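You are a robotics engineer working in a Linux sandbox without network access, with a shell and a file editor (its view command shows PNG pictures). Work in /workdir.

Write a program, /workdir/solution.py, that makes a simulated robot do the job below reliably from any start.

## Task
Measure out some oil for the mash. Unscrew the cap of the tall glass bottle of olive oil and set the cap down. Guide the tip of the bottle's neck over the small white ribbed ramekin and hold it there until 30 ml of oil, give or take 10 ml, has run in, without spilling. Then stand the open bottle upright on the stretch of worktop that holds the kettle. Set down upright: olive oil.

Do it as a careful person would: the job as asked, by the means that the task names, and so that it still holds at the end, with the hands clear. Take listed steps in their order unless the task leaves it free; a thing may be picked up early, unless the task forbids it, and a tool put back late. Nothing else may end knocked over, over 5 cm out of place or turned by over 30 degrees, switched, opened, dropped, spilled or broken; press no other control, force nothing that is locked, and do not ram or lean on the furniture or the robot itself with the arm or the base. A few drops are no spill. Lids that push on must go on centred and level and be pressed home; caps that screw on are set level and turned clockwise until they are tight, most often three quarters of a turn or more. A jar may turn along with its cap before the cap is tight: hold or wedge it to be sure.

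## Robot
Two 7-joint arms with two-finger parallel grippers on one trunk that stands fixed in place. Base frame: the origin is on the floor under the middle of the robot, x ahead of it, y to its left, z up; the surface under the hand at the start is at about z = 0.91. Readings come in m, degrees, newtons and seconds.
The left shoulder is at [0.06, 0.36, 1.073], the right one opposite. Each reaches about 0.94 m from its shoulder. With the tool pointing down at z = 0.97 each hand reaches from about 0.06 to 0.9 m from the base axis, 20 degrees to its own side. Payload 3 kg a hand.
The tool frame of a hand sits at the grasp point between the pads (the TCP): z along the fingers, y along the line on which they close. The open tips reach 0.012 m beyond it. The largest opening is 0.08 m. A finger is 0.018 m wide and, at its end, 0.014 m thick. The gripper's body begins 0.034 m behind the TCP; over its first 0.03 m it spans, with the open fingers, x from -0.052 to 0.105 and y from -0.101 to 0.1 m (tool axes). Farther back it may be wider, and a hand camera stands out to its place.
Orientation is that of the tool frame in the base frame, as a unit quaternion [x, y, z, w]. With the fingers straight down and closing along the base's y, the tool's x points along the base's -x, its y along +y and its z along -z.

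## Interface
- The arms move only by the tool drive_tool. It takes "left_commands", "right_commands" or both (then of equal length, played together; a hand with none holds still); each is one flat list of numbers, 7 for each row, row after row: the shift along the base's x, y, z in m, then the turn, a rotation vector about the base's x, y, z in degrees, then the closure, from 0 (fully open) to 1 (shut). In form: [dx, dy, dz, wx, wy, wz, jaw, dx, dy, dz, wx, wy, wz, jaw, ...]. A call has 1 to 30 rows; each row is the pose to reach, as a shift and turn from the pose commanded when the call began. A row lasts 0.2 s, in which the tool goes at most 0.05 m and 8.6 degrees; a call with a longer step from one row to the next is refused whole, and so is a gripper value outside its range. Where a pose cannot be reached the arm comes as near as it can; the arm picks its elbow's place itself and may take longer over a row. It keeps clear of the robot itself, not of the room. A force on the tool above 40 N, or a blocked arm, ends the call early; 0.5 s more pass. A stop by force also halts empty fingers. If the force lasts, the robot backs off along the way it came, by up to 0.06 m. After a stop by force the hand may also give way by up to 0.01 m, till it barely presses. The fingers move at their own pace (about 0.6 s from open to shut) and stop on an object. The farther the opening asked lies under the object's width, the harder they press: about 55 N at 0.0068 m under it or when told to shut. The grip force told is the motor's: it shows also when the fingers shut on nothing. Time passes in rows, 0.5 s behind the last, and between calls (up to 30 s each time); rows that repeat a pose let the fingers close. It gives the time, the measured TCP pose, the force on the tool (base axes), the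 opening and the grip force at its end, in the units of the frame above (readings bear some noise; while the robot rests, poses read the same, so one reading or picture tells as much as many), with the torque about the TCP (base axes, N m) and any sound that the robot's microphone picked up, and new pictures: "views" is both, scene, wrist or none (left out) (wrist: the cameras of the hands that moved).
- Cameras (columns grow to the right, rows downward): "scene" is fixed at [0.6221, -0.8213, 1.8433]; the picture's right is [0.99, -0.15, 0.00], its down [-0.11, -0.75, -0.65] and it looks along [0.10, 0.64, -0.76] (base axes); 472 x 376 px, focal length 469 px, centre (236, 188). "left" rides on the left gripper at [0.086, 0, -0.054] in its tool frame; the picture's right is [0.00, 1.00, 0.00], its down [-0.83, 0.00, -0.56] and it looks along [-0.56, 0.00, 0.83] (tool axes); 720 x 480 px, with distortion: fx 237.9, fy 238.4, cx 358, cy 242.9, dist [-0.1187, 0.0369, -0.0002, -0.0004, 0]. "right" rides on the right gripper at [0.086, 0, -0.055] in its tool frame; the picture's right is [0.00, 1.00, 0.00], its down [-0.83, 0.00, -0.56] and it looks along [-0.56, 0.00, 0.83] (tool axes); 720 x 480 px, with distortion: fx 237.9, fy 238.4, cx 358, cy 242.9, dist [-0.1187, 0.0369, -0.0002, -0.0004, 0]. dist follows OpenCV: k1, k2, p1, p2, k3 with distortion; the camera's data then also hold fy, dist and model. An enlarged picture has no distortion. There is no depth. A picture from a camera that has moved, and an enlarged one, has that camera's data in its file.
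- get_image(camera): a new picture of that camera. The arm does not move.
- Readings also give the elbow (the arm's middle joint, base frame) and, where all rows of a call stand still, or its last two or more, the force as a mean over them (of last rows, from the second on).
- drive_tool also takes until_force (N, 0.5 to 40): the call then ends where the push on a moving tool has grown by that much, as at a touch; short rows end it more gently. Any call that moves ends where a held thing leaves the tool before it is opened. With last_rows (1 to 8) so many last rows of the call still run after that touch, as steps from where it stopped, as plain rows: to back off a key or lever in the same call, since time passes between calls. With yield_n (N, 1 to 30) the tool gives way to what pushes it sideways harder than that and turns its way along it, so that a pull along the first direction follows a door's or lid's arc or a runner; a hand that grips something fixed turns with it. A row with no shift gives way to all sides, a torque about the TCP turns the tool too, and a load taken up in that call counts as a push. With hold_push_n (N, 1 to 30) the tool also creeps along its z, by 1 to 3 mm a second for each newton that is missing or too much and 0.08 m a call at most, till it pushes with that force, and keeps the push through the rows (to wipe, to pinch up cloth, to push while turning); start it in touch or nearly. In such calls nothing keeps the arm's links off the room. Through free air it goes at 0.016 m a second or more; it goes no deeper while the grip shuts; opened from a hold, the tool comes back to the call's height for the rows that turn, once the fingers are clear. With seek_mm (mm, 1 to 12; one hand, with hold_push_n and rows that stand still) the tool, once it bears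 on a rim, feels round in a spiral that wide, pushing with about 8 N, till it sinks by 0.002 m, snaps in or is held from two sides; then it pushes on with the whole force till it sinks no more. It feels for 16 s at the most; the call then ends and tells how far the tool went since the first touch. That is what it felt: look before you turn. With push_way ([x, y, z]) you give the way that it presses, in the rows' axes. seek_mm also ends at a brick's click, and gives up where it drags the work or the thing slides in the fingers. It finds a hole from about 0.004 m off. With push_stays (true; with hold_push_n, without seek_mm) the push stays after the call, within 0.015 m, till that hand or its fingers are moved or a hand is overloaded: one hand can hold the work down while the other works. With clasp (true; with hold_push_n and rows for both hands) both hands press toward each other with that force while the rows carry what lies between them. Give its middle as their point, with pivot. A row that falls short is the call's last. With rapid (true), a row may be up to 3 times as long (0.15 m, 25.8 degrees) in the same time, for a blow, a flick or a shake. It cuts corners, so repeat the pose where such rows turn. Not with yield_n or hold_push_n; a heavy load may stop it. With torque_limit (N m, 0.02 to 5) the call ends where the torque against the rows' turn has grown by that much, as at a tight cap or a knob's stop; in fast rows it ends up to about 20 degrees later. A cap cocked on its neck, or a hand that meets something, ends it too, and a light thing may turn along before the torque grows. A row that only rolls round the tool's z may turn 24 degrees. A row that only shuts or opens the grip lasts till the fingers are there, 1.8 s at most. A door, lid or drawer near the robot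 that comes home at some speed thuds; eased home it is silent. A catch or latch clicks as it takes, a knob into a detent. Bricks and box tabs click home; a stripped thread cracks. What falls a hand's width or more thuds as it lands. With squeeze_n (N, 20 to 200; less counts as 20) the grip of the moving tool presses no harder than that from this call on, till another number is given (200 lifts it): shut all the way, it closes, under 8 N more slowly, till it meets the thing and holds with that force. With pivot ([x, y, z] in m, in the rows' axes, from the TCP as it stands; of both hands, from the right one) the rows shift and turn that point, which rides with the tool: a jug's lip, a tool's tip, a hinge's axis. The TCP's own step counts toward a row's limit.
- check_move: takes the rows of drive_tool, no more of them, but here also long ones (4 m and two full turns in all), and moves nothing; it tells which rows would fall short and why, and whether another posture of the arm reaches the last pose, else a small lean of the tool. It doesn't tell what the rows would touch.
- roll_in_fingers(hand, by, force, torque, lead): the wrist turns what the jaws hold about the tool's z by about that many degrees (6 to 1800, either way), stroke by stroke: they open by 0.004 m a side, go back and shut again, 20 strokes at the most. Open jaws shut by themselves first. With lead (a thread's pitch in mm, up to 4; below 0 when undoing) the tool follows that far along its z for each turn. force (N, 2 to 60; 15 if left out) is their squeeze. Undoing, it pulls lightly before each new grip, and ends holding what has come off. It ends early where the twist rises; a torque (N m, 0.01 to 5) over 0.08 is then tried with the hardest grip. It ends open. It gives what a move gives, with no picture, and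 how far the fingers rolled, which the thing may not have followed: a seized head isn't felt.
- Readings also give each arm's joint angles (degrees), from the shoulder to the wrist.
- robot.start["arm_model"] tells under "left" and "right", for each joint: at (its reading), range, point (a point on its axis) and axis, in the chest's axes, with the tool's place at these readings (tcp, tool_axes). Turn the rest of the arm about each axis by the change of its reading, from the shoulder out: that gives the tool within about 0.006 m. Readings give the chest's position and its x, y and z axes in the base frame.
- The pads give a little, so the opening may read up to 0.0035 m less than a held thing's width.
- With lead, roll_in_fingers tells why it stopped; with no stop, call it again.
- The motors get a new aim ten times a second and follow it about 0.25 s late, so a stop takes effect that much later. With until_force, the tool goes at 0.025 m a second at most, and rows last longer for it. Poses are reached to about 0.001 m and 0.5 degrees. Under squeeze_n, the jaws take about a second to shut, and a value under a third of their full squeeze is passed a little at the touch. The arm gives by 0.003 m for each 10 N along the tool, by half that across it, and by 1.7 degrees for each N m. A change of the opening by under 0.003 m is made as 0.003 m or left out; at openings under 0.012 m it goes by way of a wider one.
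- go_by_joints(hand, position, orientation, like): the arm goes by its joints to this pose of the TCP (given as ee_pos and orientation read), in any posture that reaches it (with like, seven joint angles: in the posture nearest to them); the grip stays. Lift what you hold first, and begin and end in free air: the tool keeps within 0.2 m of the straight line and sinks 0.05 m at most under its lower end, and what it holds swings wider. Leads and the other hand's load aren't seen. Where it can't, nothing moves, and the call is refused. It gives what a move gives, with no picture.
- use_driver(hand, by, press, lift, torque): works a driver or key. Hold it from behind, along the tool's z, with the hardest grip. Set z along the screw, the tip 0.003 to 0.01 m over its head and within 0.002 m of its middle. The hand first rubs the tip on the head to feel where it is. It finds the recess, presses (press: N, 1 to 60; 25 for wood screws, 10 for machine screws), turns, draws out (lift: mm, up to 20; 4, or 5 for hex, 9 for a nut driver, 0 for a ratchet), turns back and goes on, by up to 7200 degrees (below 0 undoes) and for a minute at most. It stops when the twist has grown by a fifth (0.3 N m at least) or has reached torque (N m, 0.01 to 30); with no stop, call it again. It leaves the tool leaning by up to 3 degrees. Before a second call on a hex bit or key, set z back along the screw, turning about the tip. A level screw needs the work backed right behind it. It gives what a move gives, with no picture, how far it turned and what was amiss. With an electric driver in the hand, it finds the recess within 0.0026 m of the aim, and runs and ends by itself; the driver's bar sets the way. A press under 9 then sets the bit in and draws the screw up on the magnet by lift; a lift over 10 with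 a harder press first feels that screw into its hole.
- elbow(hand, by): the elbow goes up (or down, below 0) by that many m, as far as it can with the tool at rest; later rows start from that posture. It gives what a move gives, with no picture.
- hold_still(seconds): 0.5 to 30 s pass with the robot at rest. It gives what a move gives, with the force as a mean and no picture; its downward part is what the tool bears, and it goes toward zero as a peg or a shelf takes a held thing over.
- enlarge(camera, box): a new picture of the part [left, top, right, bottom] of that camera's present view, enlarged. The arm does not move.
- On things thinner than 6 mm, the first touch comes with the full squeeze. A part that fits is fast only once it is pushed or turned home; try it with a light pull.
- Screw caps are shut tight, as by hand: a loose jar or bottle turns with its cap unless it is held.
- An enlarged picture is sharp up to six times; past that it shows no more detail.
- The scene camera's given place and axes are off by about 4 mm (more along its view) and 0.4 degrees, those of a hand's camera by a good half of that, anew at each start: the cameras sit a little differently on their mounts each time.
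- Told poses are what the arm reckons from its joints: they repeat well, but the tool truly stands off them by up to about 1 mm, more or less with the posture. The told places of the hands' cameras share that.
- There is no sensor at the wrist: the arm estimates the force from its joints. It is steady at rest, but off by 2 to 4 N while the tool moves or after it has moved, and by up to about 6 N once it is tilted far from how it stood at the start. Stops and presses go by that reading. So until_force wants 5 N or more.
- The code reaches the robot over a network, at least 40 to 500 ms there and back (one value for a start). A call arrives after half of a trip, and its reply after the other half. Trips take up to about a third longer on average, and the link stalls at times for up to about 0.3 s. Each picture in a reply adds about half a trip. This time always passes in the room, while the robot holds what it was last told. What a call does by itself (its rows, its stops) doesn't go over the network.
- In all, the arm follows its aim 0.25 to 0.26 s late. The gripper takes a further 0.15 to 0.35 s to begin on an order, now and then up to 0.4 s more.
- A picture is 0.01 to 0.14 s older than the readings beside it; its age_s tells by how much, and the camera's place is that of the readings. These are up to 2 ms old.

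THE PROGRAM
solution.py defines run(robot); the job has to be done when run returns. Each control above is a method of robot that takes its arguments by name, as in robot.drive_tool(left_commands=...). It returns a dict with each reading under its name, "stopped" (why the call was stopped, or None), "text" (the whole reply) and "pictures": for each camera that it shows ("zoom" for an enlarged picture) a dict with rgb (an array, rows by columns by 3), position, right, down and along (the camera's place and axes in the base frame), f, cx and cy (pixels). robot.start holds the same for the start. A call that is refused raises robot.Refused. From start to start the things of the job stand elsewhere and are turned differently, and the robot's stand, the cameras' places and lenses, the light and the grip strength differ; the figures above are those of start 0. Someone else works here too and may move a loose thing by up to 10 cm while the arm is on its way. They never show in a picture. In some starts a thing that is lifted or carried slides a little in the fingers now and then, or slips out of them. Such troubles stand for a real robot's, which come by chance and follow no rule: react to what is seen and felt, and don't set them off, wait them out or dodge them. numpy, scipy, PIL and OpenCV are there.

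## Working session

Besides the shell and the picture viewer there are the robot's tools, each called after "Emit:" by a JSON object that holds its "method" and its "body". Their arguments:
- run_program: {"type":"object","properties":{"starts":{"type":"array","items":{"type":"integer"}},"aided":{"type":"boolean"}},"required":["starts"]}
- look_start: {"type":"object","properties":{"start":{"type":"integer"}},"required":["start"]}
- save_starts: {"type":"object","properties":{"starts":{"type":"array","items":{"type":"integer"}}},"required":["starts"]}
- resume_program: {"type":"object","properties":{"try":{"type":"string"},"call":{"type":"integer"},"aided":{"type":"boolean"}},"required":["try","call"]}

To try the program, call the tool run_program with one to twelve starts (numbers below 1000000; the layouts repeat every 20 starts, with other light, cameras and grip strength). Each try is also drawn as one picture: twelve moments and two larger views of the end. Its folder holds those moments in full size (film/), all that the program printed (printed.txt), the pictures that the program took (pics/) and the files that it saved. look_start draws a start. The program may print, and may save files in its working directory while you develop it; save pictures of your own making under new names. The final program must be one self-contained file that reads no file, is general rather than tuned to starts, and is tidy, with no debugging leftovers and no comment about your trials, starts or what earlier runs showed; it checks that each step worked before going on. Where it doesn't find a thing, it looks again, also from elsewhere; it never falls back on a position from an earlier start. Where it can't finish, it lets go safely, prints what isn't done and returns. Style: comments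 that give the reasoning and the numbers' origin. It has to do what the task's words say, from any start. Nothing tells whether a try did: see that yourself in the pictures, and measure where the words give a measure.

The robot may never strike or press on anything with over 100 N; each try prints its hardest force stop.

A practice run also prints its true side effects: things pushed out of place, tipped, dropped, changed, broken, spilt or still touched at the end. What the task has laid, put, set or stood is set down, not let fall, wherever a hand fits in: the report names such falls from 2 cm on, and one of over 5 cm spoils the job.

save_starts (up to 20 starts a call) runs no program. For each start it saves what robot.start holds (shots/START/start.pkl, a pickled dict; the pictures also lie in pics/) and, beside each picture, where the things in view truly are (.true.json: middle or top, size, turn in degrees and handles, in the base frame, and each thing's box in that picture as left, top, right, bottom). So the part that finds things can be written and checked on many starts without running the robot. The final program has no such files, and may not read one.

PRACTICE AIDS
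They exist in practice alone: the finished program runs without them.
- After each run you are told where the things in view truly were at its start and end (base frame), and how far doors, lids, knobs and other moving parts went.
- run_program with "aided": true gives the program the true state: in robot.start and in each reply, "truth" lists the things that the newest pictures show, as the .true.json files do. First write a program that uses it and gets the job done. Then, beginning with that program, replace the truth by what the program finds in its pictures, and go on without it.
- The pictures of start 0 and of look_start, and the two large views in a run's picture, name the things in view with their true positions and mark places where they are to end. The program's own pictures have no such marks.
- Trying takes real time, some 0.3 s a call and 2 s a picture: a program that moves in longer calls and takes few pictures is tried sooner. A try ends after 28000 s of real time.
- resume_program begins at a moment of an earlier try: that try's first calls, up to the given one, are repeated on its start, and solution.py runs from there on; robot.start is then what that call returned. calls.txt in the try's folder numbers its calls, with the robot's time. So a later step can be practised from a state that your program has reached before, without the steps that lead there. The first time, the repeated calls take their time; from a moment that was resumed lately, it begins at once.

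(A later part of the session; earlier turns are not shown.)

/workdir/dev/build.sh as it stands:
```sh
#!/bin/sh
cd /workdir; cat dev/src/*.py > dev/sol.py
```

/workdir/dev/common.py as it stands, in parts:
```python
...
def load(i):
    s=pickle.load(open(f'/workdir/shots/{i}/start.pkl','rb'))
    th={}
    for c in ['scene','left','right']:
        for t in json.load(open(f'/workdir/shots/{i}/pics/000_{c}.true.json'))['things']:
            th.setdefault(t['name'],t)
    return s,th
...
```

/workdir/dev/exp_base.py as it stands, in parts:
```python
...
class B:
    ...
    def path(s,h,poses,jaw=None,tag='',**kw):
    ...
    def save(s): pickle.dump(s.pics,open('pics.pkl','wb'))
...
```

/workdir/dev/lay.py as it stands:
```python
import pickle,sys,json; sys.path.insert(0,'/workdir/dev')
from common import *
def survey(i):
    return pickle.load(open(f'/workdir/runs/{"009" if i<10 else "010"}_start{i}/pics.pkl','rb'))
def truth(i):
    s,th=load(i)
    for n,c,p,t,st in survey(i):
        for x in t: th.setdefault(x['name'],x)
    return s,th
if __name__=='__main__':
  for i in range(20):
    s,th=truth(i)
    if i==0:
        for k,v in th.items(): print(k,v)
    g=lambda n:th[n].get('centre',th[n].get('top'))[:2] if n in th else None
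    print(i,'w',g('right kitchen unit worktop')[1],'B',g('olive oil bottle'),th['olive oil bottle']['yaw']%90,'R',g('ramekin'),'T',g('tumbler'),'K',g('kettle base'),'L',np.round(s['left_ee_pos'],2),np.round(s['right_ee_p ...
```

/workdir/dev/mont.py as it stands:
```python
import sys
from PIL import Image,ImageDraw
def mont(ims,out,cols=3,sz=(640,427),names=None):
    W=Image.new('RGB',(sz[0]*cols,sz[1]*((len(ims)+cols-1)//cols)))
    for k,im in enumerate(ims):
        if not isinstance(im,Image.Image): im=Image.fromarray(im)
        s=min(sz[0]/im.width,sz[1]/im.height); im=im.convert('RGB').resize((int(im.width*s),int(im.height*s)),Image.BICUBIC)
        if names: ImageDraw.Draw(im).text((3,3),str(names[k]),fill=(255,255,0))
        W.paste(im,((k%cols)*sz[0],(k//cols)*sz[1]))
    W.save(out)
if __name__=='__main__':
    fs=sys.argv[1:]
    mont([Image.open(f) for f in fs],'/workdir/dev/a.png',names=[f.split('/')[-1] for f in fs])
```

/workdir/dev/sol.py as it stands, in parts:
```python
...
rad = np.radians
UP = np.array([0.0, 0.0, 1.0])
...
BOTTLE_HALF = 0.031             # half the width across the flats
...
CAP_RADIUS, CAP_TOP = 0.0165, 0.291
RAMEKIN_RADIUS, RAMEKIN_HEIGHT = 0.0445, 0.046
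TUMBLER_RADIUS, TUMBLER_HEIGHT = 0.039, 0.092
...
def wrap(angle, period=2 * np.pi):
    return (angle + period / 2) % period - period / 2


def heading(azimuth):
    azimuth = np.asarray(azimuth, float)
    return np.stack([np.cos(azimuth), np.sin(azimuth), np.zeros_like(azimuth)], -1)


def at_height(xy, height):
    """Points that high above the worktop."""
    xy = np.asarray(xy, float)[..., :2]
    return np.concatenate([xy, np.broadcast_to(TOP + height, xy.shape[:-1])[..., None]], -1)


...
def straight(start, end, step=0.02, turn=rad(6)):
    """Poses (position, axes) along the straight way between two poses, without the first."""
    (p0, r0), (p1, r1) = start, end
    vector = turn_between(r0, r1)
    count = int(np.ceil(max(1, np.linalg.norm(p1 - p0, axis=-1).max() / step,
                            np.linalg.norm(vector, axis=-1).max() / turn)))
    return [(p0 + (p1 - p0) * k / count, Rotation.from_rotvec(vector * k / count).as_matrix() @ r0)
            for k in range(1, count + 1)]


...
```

View /workdir/dev/a.png

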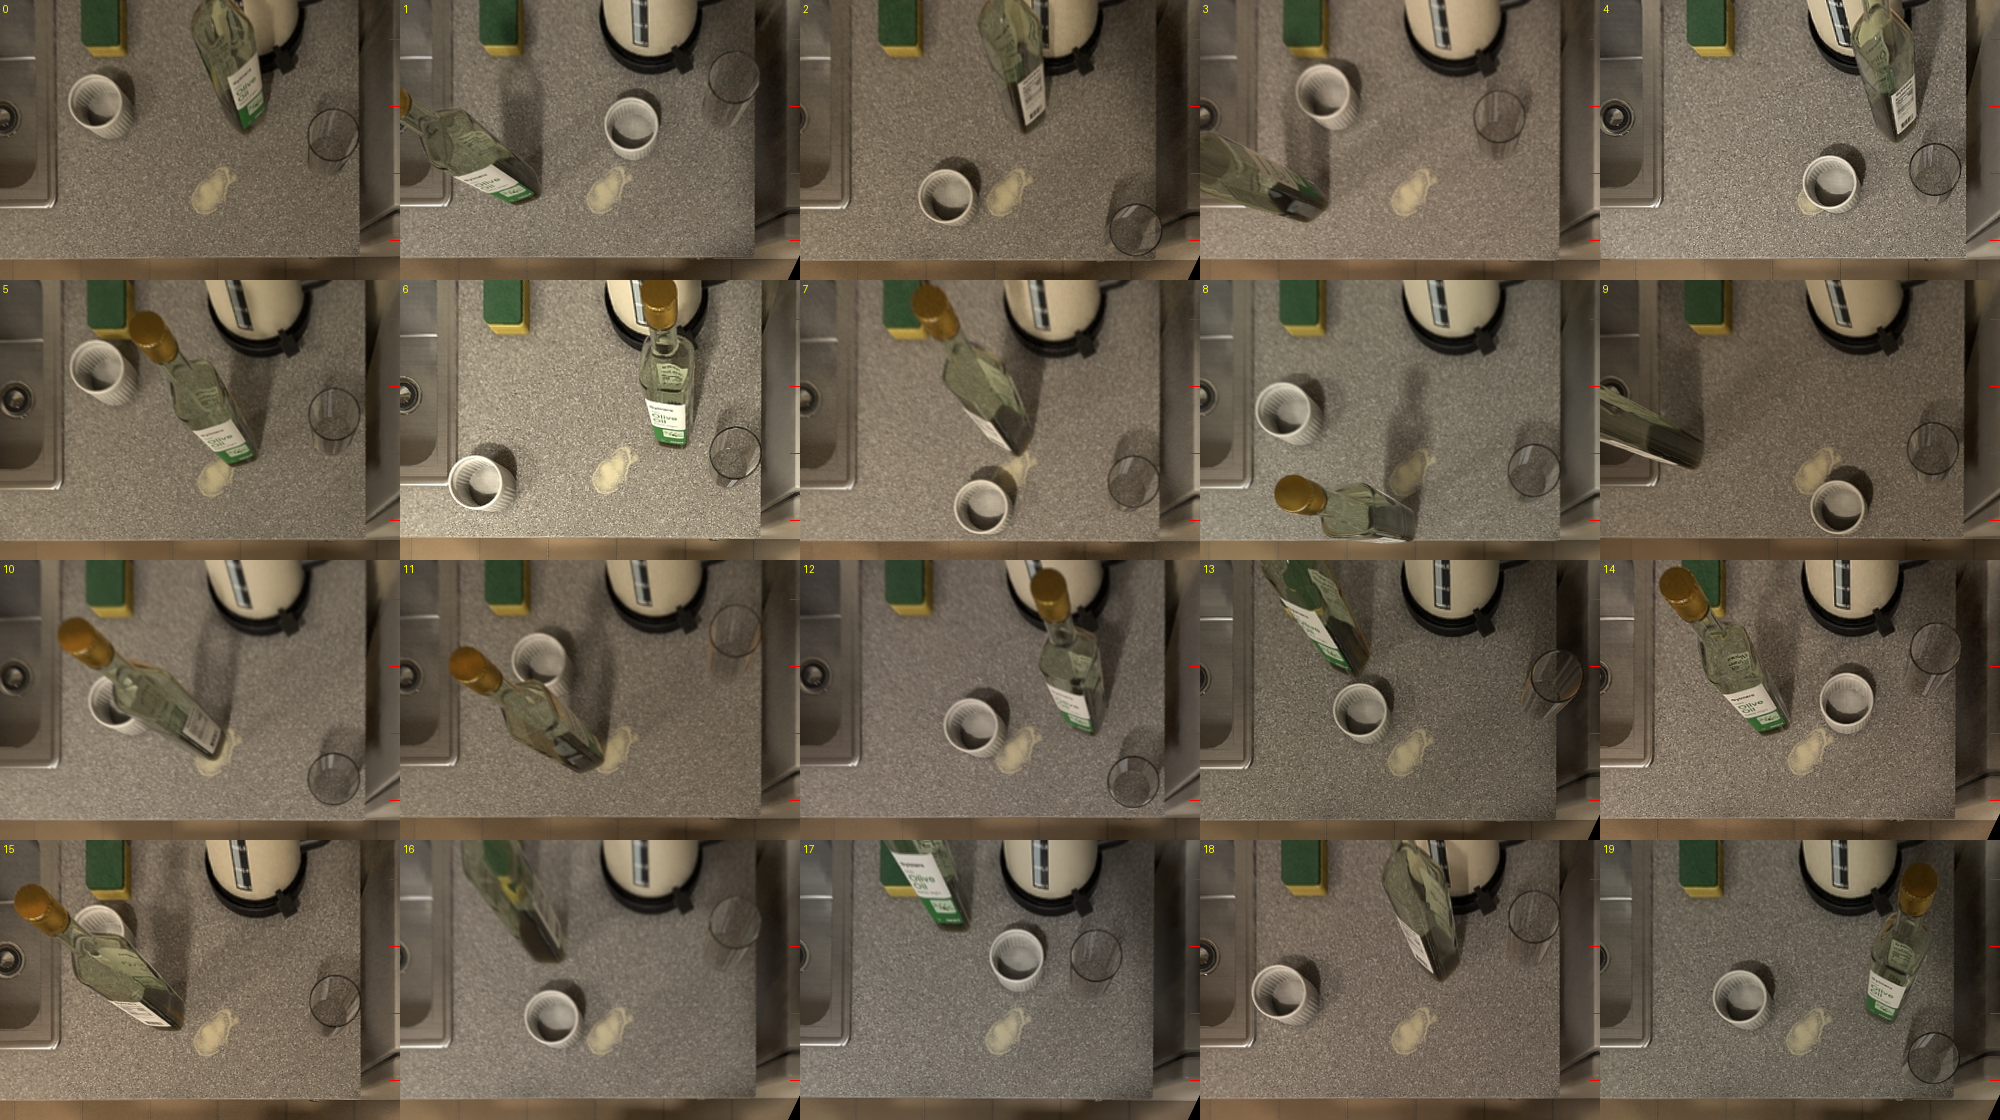

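```bash
cd /workdir; cat > dev/src/40_vision.py <<'E'


# =================================================================================================
# Seeing.  Each thing is found by trying a model of it at many places and asking the pictures.
# =================================================================================================

class View:
    """One picture with its camera.  Colours are kept as logarithms, so contrasts ignore exposure."""

    def __init__(self, picture):
        self.origin = np.array(picture["position"])
        self.axes = np.array([picture["right"], picture["down"], picture["along"]])
        self.focal = np.array([picture["f"], picture.get("fy") or picture["f"]])
        self.centre = np.array([picture["cx"], picture["cy"]])
        self.distortion = picture.get("dist")
        self.rgb = picture["rgb"].astype(np.float32)
        self.size = np.array(self.rgb.shape[1::-1])
        self.log = np.log(cv2.GaussianBlur(self.rgb, (0, 0), 0.7) + 8)   # +8 calms the grain in the dark
        self.light = self.log.mean(2)

    def project(self, points):
        local = (points - self.origin) @ self.axes.T
        flat = local[..., :2] / np.maximum(local[..., 2:], 1e-3)
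        if self.distortion is not None:     # the tangential terms stay under half a pixel
            square = np.minimum((flat ** 2).sum(-1, keepdims=True), 9)
            flat = flat * (1 + self.distortion[0] * square + self.distortion[1] * square ** 2)
        return flat * self.focal + self.centre

    def sample(self, image, points):
        """The image's values where the points show, NaN outside the picture."""
        pixels = self.project(points).astype(np.float32).reshape(-1, points.shape[-2], 2)
        parts = [cv2.remap(image, pixels[i:i + 30000], None, cv2.INTER_LINEAR,
                           borderMode=cv2.BORDER_CONSTANT, borderValue=(np.nan,) * 3)
                 for i in range(0, len(pixels), 30000)]
        return np.concatenate(parts).reshape(points.shape[:-1] + image.shape[2:])

    def pixels_per_metre(self, point):
        return self.focal[0] / max((point - self.origin) @ self.axes[2], 0.02)

    def blurred(self, image, point, metres):
        """The image smoothed over that length at the distance of the point."""
        return cv2.GaussianBlur(image, (0, 0), max(0.3, metres * self.pixels_per_metre(point)))


def circle(radius, height, count=32):
    return heading(np.linspace(0, 2 * np.pi, count, endpoint=False)) * radius + UP * height


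def grid(low, high, step):
    return np.stack(np.meshgrid(*[np.arange(a, b + step / 2, step) for a, b in zip(low, high)]),
                    -1).reshape(-1, len(low))


def best_place(score, low, high, step):
    """The place in a rectangle that scores highest, to a quarter of the step, and its score."""
    for _ in range(2):
        places = grid(low, high, step)
        scores = score(places)
        best = places[scores.argmax()]
        low, high, step = best - step, best + step, step / 4
    return best, scores.max()


def contrast(difference, limit):
    """Mean of differences, each cut off, so that a few bright spots cannot stand in for a shape."""
    return np.clip(np.nan_to_num(difference), -limit, limit).mean(-1) / limit


def find_corner(view):
    """The front right corner of the worktop, where its speckle ends; None if there is no clear end."""
    xs, ys = np.arange(0.3, 0.8, 0.002), np.arange(-0.65, 0.05, 0.002)
    light = view.sample(view.light, at_height(np.stack(np.meshgrid(xs, ys, indexing="ij"), -1), 0))
    speckle = np.abs(cv2.GaussianBlur(light, (0, 0), 0.6) - cv2.GaussianBlur(light, (0, 0), 1.5))
    speckle = np.nan_to_num(speckle)

    def edge(across):
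        # Edges of things are strong but rare along a line, speckle is everywhere: take a low quantile.
        profile = np.log(np.percentile(across, 40, axis=1) + 1e-3)
        span = 25
        rise = [np.median(profile[i:i + span]) - np.median(profile[i - span:i])
                + 0.2 * (profile[i:i + span].mean() - profile[i - span:i].mean())
                for i in range(span, len(profile) - span)]
        return span + int(np.argmax(rise)), max(rise)

    i, front_rise = edge(speckle[:, ys > -0.25])
    j, end_rise = edge(speckle[i:].T)
    return np.array([xs[i], ys[j]]), min(front_rise, end_rise)


def find_kettle(views, low, high):
    """A cream body between a black base and a black lid."""
    front = heading(rad(np.linspace(120, 240, 9)))
    base, lid = front * 0.085 + UP * 0.017, circle(0.04, 0.225, 9)
    foot, shoulder = front * 0.078 + UP * 0.06, front * 0.064 + UP * 0.185
    around = front * 0.115

    def score(places):
        total = 0
        for view in views:
            light = [view.sample(view.blurred(view.light, at_height(low, 0), 0.003),
                                 at_height(places, 0)[:, None] + part)
                     for part in (base, foot, lid, shoulder, around)]
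            total += (contrast(light[1] - light[0], 1.5) + contrast(light[3] - light[2], 1.5)
                      + contrast(light[4] - light[0], 1.0)) / 3
        return total / len(views)
    return best_place(score, low, high, 0.008)


def find_rim(views, low, high, radius, height, width, limit):
    """A level ring that is brighter (limit > 0) or darker (limit < 0) than both its sides."""
    def score(places):
        total = 0
        for view in views:
            light = view.blurred(view.light, at_height((low + high) / 2, height), width / 6)
            inner, rim, outer = (view.sample(light, at_height(places, 0)[:, None] + circle(r, height))
                                 for r in (radius - width, radius, radius + width))
            total += (contrast((rim - inner) * np.sign(limit), abs(limit))
                      + contrast((rim - outer) * np.sign(limit), abs(limit))) / 2
        return total / len(views)
    return best_place(score, low, high, width / 2)


def find_ramekin(views, low, high):
    return find_rim(views, low, high, RAMEKIN_RADIUS - 0.003, RAMEKIN_HEIGHT, 0.007, 0.25)


def find_tumbler(views, low, high):
    return find_rim(views, low, high, TUMBLER_RADIUS - 0.001, TUMBLER_HEIGHT, 0.005, -0.25)
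E
dev/build.sh; cat > /tmp/t.py <<'E'
import sys,time; sys.path.insert(0,'dev')
from lay import *; from sol import *
np.set_printoptions(suppress=True,precision=3,linewidth=200)
for i in range(20):
    s,th=truth(i); yw=th['right kitchen unit worktop']['top'][1]; g=lambda n:np.array(th[n]['centre'][:2]) if n in th else np.zeros(2)
    V=[View(p) for n,c,p,t,st in survey(i) if n=='top']; t=time.time()
    c,cs=find_corner(V[1]); C=np.array([.49,yw-.258])
    lo,hi=C,C+[.55,.6]
    k,ks=find_kettle(V,lo,hi); r,rs=find_ramekin(V,lo,hi); u,us=find_tumbler(V,lo,hi)
    print(i,'corner',c-C,'%.2f'%cs,'K',k-[.898,yw-.073],'%.2f'%ks,'R',r-g('ramekin'),'%.2f'%rs,'T',u-[0,yw],'%.2f'%us,u-g('tumbler') if 'tumbler' in th else '','%.1fs'%(time.time()-t))
E
python /tmp/t.py
```

```text
0 corner [-0.036 -0.143] 1.67 K [0.    0.009] 0.59 R [-0.005  0.001] 0.83 T [ 0.658 -0.2  ] 0.81 [0.001 0.001] 1.1s
1 corner [-0.036 -0.095] 2.58 K [ 0.    -0.001] 0.89 R [-0.002 -0.002] 0.83 T [ 0.745 -0.203] 0.44 [ 0.001 -0.002] 0.9s
2 corner [-0.04  -0.099] 2.63 K [-0.006  0.001] 0.66 R [-0.005  0.001] 0.88 T [ 0.518 -0.199] 0.54  1.0s
3 corner [-0.034 -0.143] 1.69 K [-0.004 -0.001] 0.89 R [-0.007 -0.   ] 0.70 T [ 0.686 -0.147] 0.64  0.9s
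4 corner [-0.036 -0.199] 1.53 K [0.    0.001] 0.70 R [-0.004  0.002] 0.60 T [ 0.608 -0.202] 0.47 [ 0.001 -0.001] 1.0s
5 corner [-0.036 -0.035] 1.42 K [-0.004  0.001] 0.91 R [-0.006 -0.001] 0.75 T [ 0.66 -0.2 ] 0.52  0.9s
6 corner [-0.036 -0.027] 1.67 K [ 0.002 -0.003] 0.77 R [-0.004  0.   ] 0.62 T [ 0.601 -0.202] 0.55  1.0s
7 corner [-0.036 -0.143] 1.95 K [-0.004  0.001] 0.90 R [-0.004 -0.   ] 0.90 T [ 0.56  -0.201] 0.63 [-0.003 -0.   ] 0.9s
8 corner [-0.036 -0.029] 1.50 K [-0.006 -0.003] 0.93 R [-0.004 -0.004] 0.56 T [ 0.575 -0.201] 0.37 [-0.003  0.   ] 1.1s
9 corner [-0.036 -0.039] 1.57 K [-0.004  0.001] 0.91 R [-0.005  0.001] 0.81 T [ 0.606 -0.199] 0.71  1.0s
10 corner [-0.036 -0.041] 1.59 K [-0.002  0.003] 0.91 R [-0.004  0.002] 0.69 T [ 0.534 -0.2  ] 0.73 [-0.001  0.001] 1.0s
11 corner [-0.036 -0.143] 1.71 K [-0.002 -0.003] 0.92 R [-0.003 -0.002] 0.65 T [ 0.753 -0.203] 0.53  1.0s
12 corner [-0.036 -0.195] 1.52 K [0.    0.003] 0.79 R [-0.002  0.002] 0.86 T [ 0.529 -0.199] 0.75  1.0s
13 corner [-0.036 -0.097] 2.69 K [-0.002 -0.003] 0.91 R [-0.005 -0.004] 0.86 T [ 0.692 -0.239] 0.36  1.0s
14 corner [-0.036 -0.095] 2.64 K [-0.002 -0.003] 0.72 R [-0.003 -0.002] 0.72 T [ 0.729 -0.204] 0.36  1.1s
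15 corner [-0.036 -0.143] 1.85 K [ 0.    -0.001] 0.78 R [-0.007 -0.001] 0.49 T [ 0.62  -0.203] 0.68  1.0s
16 corner [-0.036 -0.097] 2.29 K [-0.002 -0.001] 0.85 R [-0.003 -0.   ] 0.76 T [ 0.736 -0.199] 0.32  1.0s
17 corner [-0.036 -0.097] 2.32 K [ 0.    -0.001] 0.88 R [-0.003 -0.   ] 0.81 T [ 0.689 -0.144] 0.54  1.0s
18 corner [-0.036 -0.025] 1.56 K [0.    0.001] 0.68 R [-0.004  0.002] 0.83 T [ 0.744 -0.199] 0.52  1.0s
19 corner [-0.038 -0.093] 2.66 K [-0.002  0.001] 0.90 R [-0.004  0.001] 0.78 T [ 0.534 -0.199] 0.80  1.0s
```

```bash
cd /workdir; python - <<'E'
import re
p='dev/src/40_vision.py'; s=open(p).read()
a=s.index('def find_corner'); b=s.index('def find_kettle')
s=s[:a]+'''def find_corner(view):
    """The front right corner of the worktop, where its speckle ends, and how sharply it ends."""
    xs, ys = np.arange(0.3, 0.8, 0.002), np.arange(-0.7, 0.05, 0.002)
    light = view.sample(view.light, at_height(np.stack(np.meshgrid(xs, ys, indexing="ij"), -1), 0))
    speckle = np.abs(cv2.GaussianBlur(light, (0, 0), 0.6) - cv2.GaussianBlur(light, (0, 0), 1.5))

    def edge(lines):
        # Edges of things are strong but rare along a line, speckle is everywhere: take the median.
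        profile = np.array([np.log(np.nanmedian(line) + 1e-3) if np.isfinite(line).mean() > 0.5
                            else np.nan for line in lines])
        span = 15
        rise = np.nan_to_num([profile[i:i + span].mean() - profile[i - span:i].mean()
                              for i in range(span, len(profile) - span)])
        return span + rise.argmax(), rise.max()

    i, front_rise = edge(speckle[:, ys > -0.25])
    j, end_rise = edge(speckle[i:].T)
    return np.array([xs[i], ys[j]]), min(front_rise, end_rise)


'''+s[b:]
s+='''

def goldness(view):
    """1 on the cap's deep gold, 0 on everything paler (floor, wood) or yellower (sponge)."""
    red, green, blue = np.moveaxis(view.log - np.median(view.log, (0, 1)) + np.median(view.light), 2, 0)
    return np.clip((red - blue - 0.55) / 0.3, 0, 1) * np.clip((red - green - 0.08) / 0.08, 0, 1)


def find_cap(view, low, high, top):
    """The cap with its top at that height: gold inside the outline of its cylinder, and not around it."""
    gold = goldness(view)

    def score(places):
        middle = at_height(places, top - 0.01)
        sight = middle - view.origin
        sight /= np.linalg.norm(sight, axis=1, keepdims=True)
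        across = np.cross(sight, UP + [1e-3, 0, 0])
        across /= np.linalg.norm(across, axis=1, keepdims=True)
        ring = circle(1, 0, 24)
        outward = ring[:, :1] * across[:, None] + ring[:, 1:2] * np.cross(sight, across)[:, None]
        level = outward * [1, 1, 0]
        edge = (middle[:, None] + CAP_RADIUS * level / (np.linalg.norm(level, axis=2, keepdims=True) + 1e-9)
                + 0.01 * UP * np.sign(outward[..., 2:]))
        inside = [view.sample(gold, edge - depth * outward) for depth in (0.0015, 0.006)]
        outside = [view.sample(gold, edge + depth * outward) for depth in (0.0015, 0.006)]
        return contrast(sum(inside) - sum(outside), 2)
    return best_place(score, low, high, 0.004)


# Patches of the bottle's labels: (side: +1 front, -1 back, half width, from, to, white or green).
LABELS = [(1, 0.0255, 0.094, 0.169, "white"), (1, 0.0255, 0.034, 0.094, "green"),
          (-1, 0.022, 0.038, 0.147, "white")]


def label_evidence(view, feet, axes, reach):
    """How well the labels' borders show for bottles with these feet and axes (front, side, up).

    `reach` is how far to either side of a border the picture is read.  Gives a score of up to 1
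    for each pose and the weight that it deserves, which is small when a label is seen edge-on.
    """
    middle = feet.mean(0)
    channels = {"white": view.blurred(view.log[..., 0], middle, reach / 4),     # the glass takes out red
                "green": view.blurred(view.log[..., 1] - view.log[..., 0], middle, reach / 4)}
    sight = view.origin - (feet + 0.1 * axes[..., 2])
    facing = (sight * axes[..., 0]).sum(-1) - np.array([[1], [-1]]) * BOTTLE_HALF
    facing /= np.linalg.norm(sight, axis=-1)
    scores = np.zeros(len(feet))
    for side, half, bottom, top, colour in LABELS:
        seen = side * facing[(1 - side) // 2] > 0.05
        if not seen.any():
            continue
        steps = np.linspace(0.12, 0.88, 6)
        borders = [(np.full(6, s * half), bottom + steps * (top - bottom), s, 0) for s in (-1, 1)]
        borders += [((2 * steps - 1) * half, np.full(6, h), 0, s) for h, s in ((bottom, -1), (top, 1))]
        parts = []
        for across, height, out_across, out_up in borders:
            inside, outside = (view.sample(channels[colour], feet[seen, None] + np.stack(
                [np.full(6, side * BOTTLE_HALF), across + d * out_across, height + 1.5 * d * out_up], -1)
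                @ np.swapaxes(axes[seen], 1, 2)) for d in (-reach, reach))
            parts.append(contrast(inside - outside, 0.35))
        # Any edge in the room can pass for one border; only a label has all four.
        scores[seen] += (np.mean(parts, 0) + np.min(parts, 0)) / 2 * (0.5 if side > 0 else 1)
    return scores, np.clip(np.maximum(facing[0], -facing[1]) / 0.35, 0, 1)


def find_bottle(views, low, high, step):
    """The upright bottle by its labels: place, yaw and score."""
    def score(poses, reach):
        yaw = poses[:, 2]
        axes = np.stack([heading(yaw), heading(yaw + np.pi / 2), np.broadcast_to(UP, (len(yaw), 3))], -1)
        evidence = [label_evidence(view, at_height(poses, 0), axes, reach) for view in views]
        return sum(value * weight for value, weight in evidence)

    def around(places, yaws):
        return np.column_stack([np.repeat(places, len(yaws), 0), np.tile(yaws, len(places))])

    poses = around(grid(low, high, step), rad(np.arange(0, 360, 10)))
    leads = poses[np.argsort(-score(poses, max(step, 0.003)))[:12]]
    nudges = around(grid([-0.003] * 2, [0.003] * 2, 0.001), rad(np.arange(-8, 9, 1.0)))
    poses = (leads[:, None] + nudges).reshape(-1, 3)
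    scores = score(poses, 0.002)
    best = poses[scores.argmax()]
    return best[:2], best[2], scores.max()
'''
open(p,'w').write(s)
E
dev/build.sh; cat > /tmp/t.py <<'E'
import sys,time; sys.path.insert(0,'dev')
from lay import *; from sol import *
np.set_printoptions(suppress=True,precision=3,linewidth=200)
for i in range(20):
    s,th=truth(i); yw=th['right kitchen unit worktop']['top'][1]; g=lambda n:np.array(th[n]['centre'][:2]) if n in th else np.zeros(2)
    V=[View(p) for n,c,p,t,st in survey(i) if n=='top']; F=[View(p) for n,c,p,t,st in survey(i) if n=='full']; Z=[View(p) for n,c,p,t,st in survey(i) if n=='bottle']; t=time.time()
    c,cs=find_corner(V[1]); C=np.array([.454,yw-.293]); B=g('olive oil bottle'); Y=rad(th['olive oil bottle']['yaw']-90)
    lo,hi=C,C+[.55,.65]
    print(i,'corner',c-C,'%.2f'%cs,end=' ')
    for v in F:
        c,cs=find_cap(v,lo,hi,CAP_TOP); print('cap',c-B,'%.2f'%cs,end=' ')
    for vs in ([Z[0]],[Z[1]],Z):
        b,y,bs=find_bottle(vs,B-.004,B+.004,.003); print('|',b-B,'%.0f %.2f'%(np.degrees(wrap(y-Y)),bs),end=' ')
    t=time.time(); b,y,bs=find_bottle(V,B-.13,B+.13,.005); print('| G',b-B,'%.0f %.2f %.1fs'%(np.degrees(wrap(y-Y)),bs,time.time()-t))
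E
python /tmp/t.py
```

```text
0 corner [0.02  0.018] 1.56 cap [0.    0.001] 0.57 cap [-0.007  0.001] 0.53 | [-0.005 -0.002] 34 0.26 | [-0.001  0.002] -1 0.89 | [-0.001  0.002] -1 0.89 | G [0.013 0.002] 172 0.74 1.2s
1 corner [0.02  0.026] 0.92 cap [ 0.001 -0.001] 0.70 cap [-0.003 -0.006] 0.61 | [-0.003  0.005] 0 0.21 | [ 0.002 -0.006] 1 0.97 | [ 0.002 -0.006] 1 0.90 | G [ 0.001 -0.007] 2 0.75 1.1s
2 corner [0.016 0.02 ] 0.72 cap [-0.002  0.   ] 0.56 cap [-0.004  0.   ] 0.53 | [0.004 0.001] -39 0.25 | [-0.001 -0.003] -1 1.00 | [-0.001 -0.003] -1 1.00 | G [-0.002 -0.002] 0 1.00 1.1s
3 corner [0.016 0.014] 1.49 cap [-0.004  0.003] 0.66 cap [-0.004 -0.002] 0.63 | [0.    0.002] 1 0.67 | [-0.006 -0.006] -1 0.32 | [-0.003  0.   ] -1 0.74 | G [-0.003  0.   ] -1 0.72 1.0s
4 corner [0.018 0.002] 1.20 cap [-0.01   0.011] 0.54 cap [-0.006 -0.003] 0.54 | [ 0.001 -0.003] -120 0.20 | [ 0.    -0.001] -1 1.00 | [-0.001  0.   ] 2 1.00 | G [-0.001  0.   ] 1 0.99 1.2s
5 corner [0.016 0.002] 1.30 cap [ 0.001 -0.004] 0.71 cap [-0.004 -0.003] 0.56 | [-0.003  0.004] -2 0.24 | [-0.004 -0.002] 3 0.94 | [-0.004 -0.002] 3 0.92 | G [-0.004 -0.003] 3 0.70 1.2s
6 corner [0.02  0.014] 1.76 cap [-0.006  0.007] 0.56 cap [-0.002 -0.006] 0.51 | [-0.002  0.008] -1 0.83 | [ 0.    -0.003] 2 0.95 | [ 0.001 -0.003] -2 0.91 | G [ 0.006 -0.013] 173 1.07 1.2s
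7 corner [0.014 0.014] 1.39 cap [-0.005  0.001] 0.58 cap [-0.004  0.   ] 0.51 | [-0.002 -0.004] -6 1.00 | [-0.006 -0.003] 3 0.46 | [0.    0.001] 3 1.13 | G [0.    0.001] 5 1.17 1.3s
8 corner [0.014 0.016] 1.92 cap [-0.002 -0.007] 0.69 cap [-0.004  0.001] 0.52 | [ 0.002 -0.003] 121 0.12 | [-0.001  0.008] 51 0.22 | [-0.005  0.003] 66 0.19 | G [ 0.068 -0.021] -97 0.21 1.1s
9 corner [0.018 0.004] 1.38 cap [-0.007  0.002] 0.59 cap [ 0.002 -0.002] 0.63 | [-0.004  0.003] 3 0.85 | [0.003 0.003] 55 0.30 | [-0.004  0.002] 2 0.80 | G [-0.005  0.   ] 1 0.78 1.2s
10 corner [0.016 0.002] 1.30 cap [-0.002  0.003] 0.66 cap [-0.005 -0.001] 0.50 | [-0.001 -0.003] -170 0.32 | [-0.004  0.002] 0 0.91 | [-0.003  0.002] 0 1.08 | G [-0.004  0.002] 1 0.89 1.1s
11 corner [0.022 0.012] 1.49 cap [-0.003  0.001] 0.63 cap [-0.001 -0.007] 0.60 | [-0.003 -0.003] -1 1.00 | [0.005 0.003] -18 0.14 | [-0.002 -0.003] 0 1.06 | G [-0.001 -0.002] 0 1.03 1.2s
12 corner [0.02  0.004] 1.20 cap [0.001 0.008] 0.61 cap [-0.003 -0.003] 0.41 | [0.004 0.006] 1 0.92 | [ 0.    -0.001] 1 0.70 | [0.003 0.008] 1 1.02 | G [0.003 0.008] 1 0.83 1.1s
13 corner [ 0.016 -0.072] 0.81 cap [-0.004 -0.002] 0.58 cap [-0.006 -0.006] 0.50 | [-0.002 -0.003] -1 1.00 | [-0.004 -0.007] 2 0.54 | [-0.001  0.   ] 6 1.11 | G [-0.003 -0.001] 0 0.91 1.1s
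14 corner [0.018 0.024] 0.85 cap [-0.002 -0.001] 0.55 cap [-0.006 -0.008] 0.57 | [0.    0.005] -1 0.35 | [-0.001 -0.007] 0 0.98 | [-0.002 -0.006] 2 0.95 | G [-0.002 -0.007] 2 0.80 1.1s
15 corner [0.018 0.016] 1.49 cap [-0.004 -0.003] 0.68 cap [-0.009 -0.011] 0.53 | [-0.002 -0.002] -4 0.97 | [-0.003 -0.007] 2 0.78 | [-0.002 -0.001] 1 1.03 | G [-0.002 -0.002] 1 1.11 1.1s
16 corner [0.018 0.022] 1.15 cap [ 0.    -0.001] 0.51 cap [-0.004 -0.004] 0.46 | [-0.005  0.001] 1 0.62 | [-0.002 -0.002] -2 0.61 | [-0.002 -0.002] -1 0.76 | G [-0.005  0.   ] 3 0.51 1.1s
17 corner [0.018 0.026] 1.42 cap [ 0.    -0.002] 0.48 cap [-0.01  -0.002] 0.38 | [0.    0.002] 1 0.96 | [-0.002 -0.005] 1 0.99 | [-0.002 -0.007] -2 1.09 | G [ 0.014 -0.016] 162 0.96 1.1s
18 corner [0.02  0.018] 1.77 cap [0.    0.003] 0.53 cap [-0.005 -0.004] 0.54 | [-0.005 -0.001] -8 1.00 | [-0.001 -0.002] 3 0.66 | [-0.001 -0.001] 0 1.34 | G [-0.002 -0.001] 0 1.22 1.2s
19 corner [0.018 0.026] 0.97 cap [0.    0.004] 0.66 cap [-0.006 -0.001] 0.55 | [0.    0.006] 1 0.97 | [-0.002 -0.001] 0 0.93 | [0.    0.004] -3 1.12 | G [0.    0.005] -3 0.96 1.1s
```

```bash
cd /workdir; cat > /tmp/v.py <<'E'
import pickle,sys; sys.path.insert(0,'dev')
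from mont import mont
ims=[];n=[]
for name,c,p,t,st in pickle.load(open(f'runs/002_start5/pics.pkl','rb')):
    if c!='scene' and name in('pre','pre2','grip','overcap','atcap','rolled'): ims.append(p['rgb']); n.append(f'{c} {name} f{p["f"]:.0f}')
mont(ims,'dev/a.png',3,(640,427),n)
E
python /tmp/v.py
```

```text
(no output)
```

View /workdir/dev/a.png

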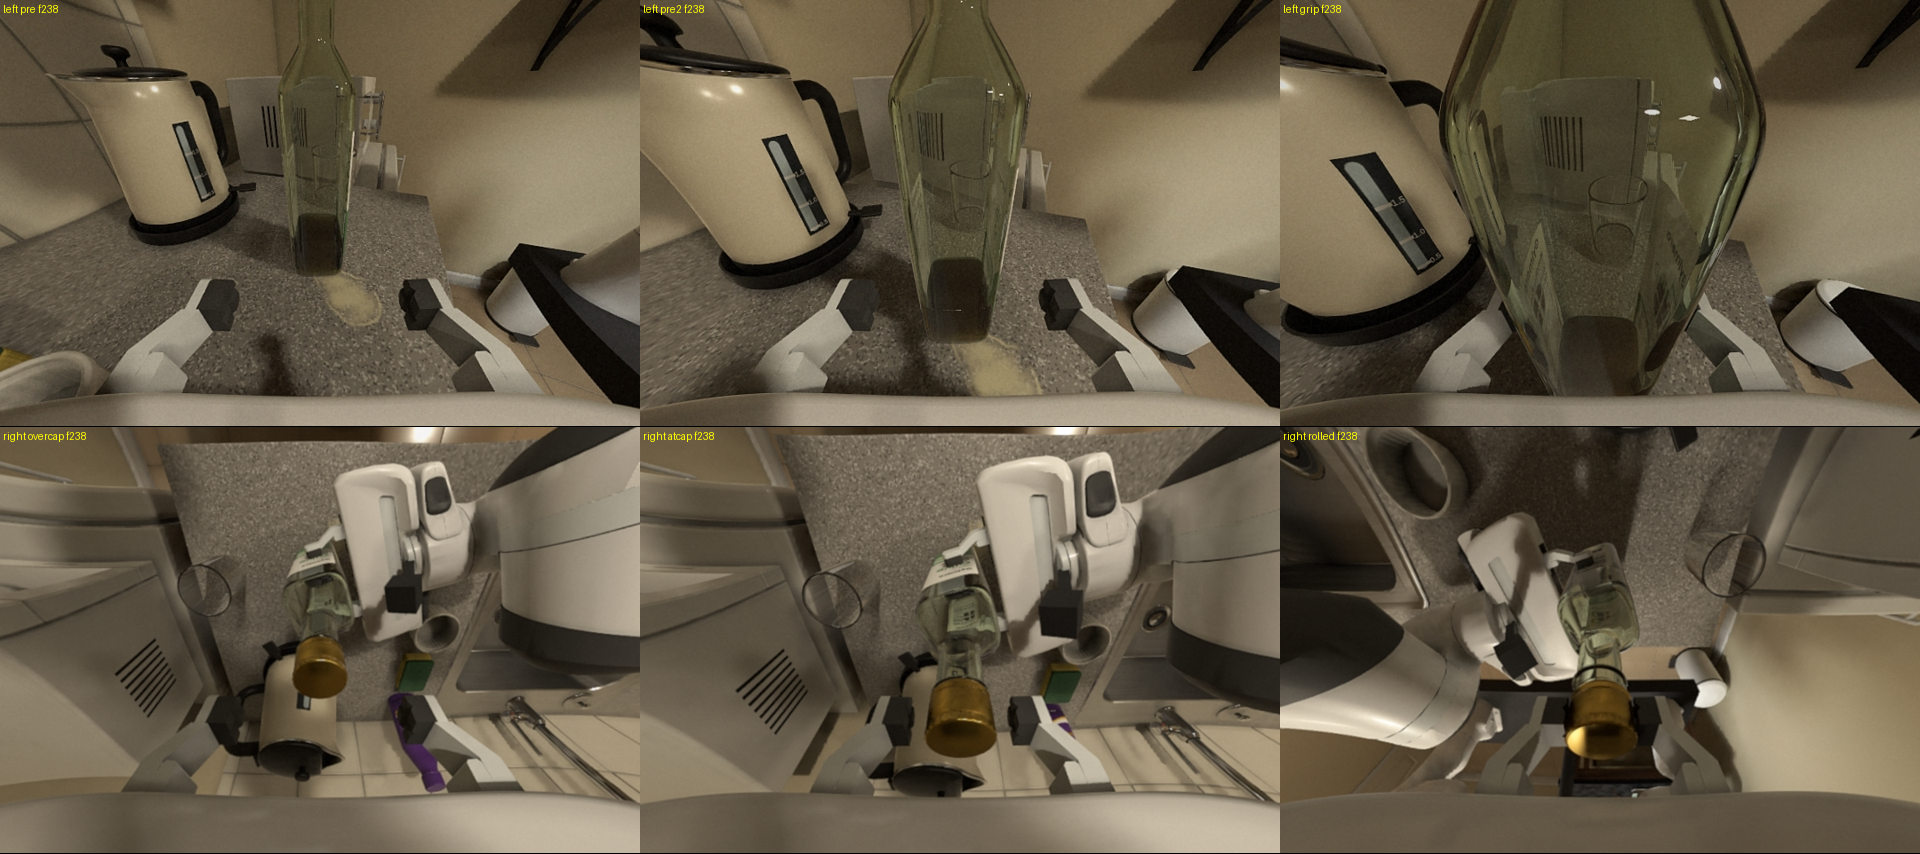

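```bash
cd /workdir; cat > /tmp/t.py <<'E'
import sys,time; sys.path.insert(0,'dev')
from lay import *; from sol import *; from mont import mont
ims=[]
P=pickle.load(open(f'runs/002_start5/pics.pkl','rb'))
def side_view(p,B):
    v=View(p); d=B-v.origin[:2]; d/=np.linalg.norm(d); t=np.array([d[1],-d[0],0])
    U,Z=np.meshgrid(np.arange(-.05,.05,.0004),np.arange(.3,-.01,-.0004))
    im=np.nan_to_num(v.sample(v.rgb,at_height(B,0)+U[...,None]*t+Z[...,None]*UP)); im=np.clip(im*1.5,0,255).astype(np.uint8)
    for z in np.arange(0,.3,.02): cv2.line(im,(0,int((.3-z)/.0004)),(12,int((.3-z)/.0004)),(255,0,0))
    for u in np.arange(-.04,.041,.01): cv2.line(im,(int((u+.05)/.0004),0),(int((u+.05)/.0004),12),(255,0,0))
    return im
for n,c,p,t,st in P:
    if n=='pre': ims.append(side_view(p,np.array([.642,-.133])))
for i in (0,4,17): 
    s,th=truth(i); ims.append(side_view([p for n,c,p,t,st in survey(i) if n=='bottle'][0],np.array(th['olive oil bottle']['centre'][:2])))
mont(ims,'dev/a.png',5,(250,775))
ims=[]
for i in (0,4,13):
  s,th=truth(i); yw=th['right kitchen unit worktop']['top'][1]
  for n,c,p,t,st in survey(i):
    if n=='top':
        v=View(p); X,Y=np.meshgrid(np.arange(.64,.40,-.0006),np.arange(-.1,-.42,-.0006)+yw,indexing='ij')
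        im=np.nan_to_num(v.sample(v.rgb,at_height(np.stack([X,Y],-1),0))).astype(np.uint8)
        for x in (.45,.46,.47,.48,.49): cv2.line(im,(0,int((.64-x)/.0006)),(20,int((.64-x)/.0006)),(255,0,0))
        for y in (-.26,-.27,-.28,-.29,-.3): cv2.line(im,(int((-.1-y)/.0006),0),(int((-.1-y)/.0006),20),(255,0,0))
        ims.append(im)
mont(ims,'dev/b.png',2,(534,400))
A=Image.open('dev/a.png');B=Image.open('dev/b.png'); C=Image.new('RGB',(1250+1068,1200)); C.paste(A,(0,0)); C.paste(B,(1250,0)); C.resize((1850,958)).save('dev/a.png')
E
python /tmp/t.py
```

```text
(no output)
```

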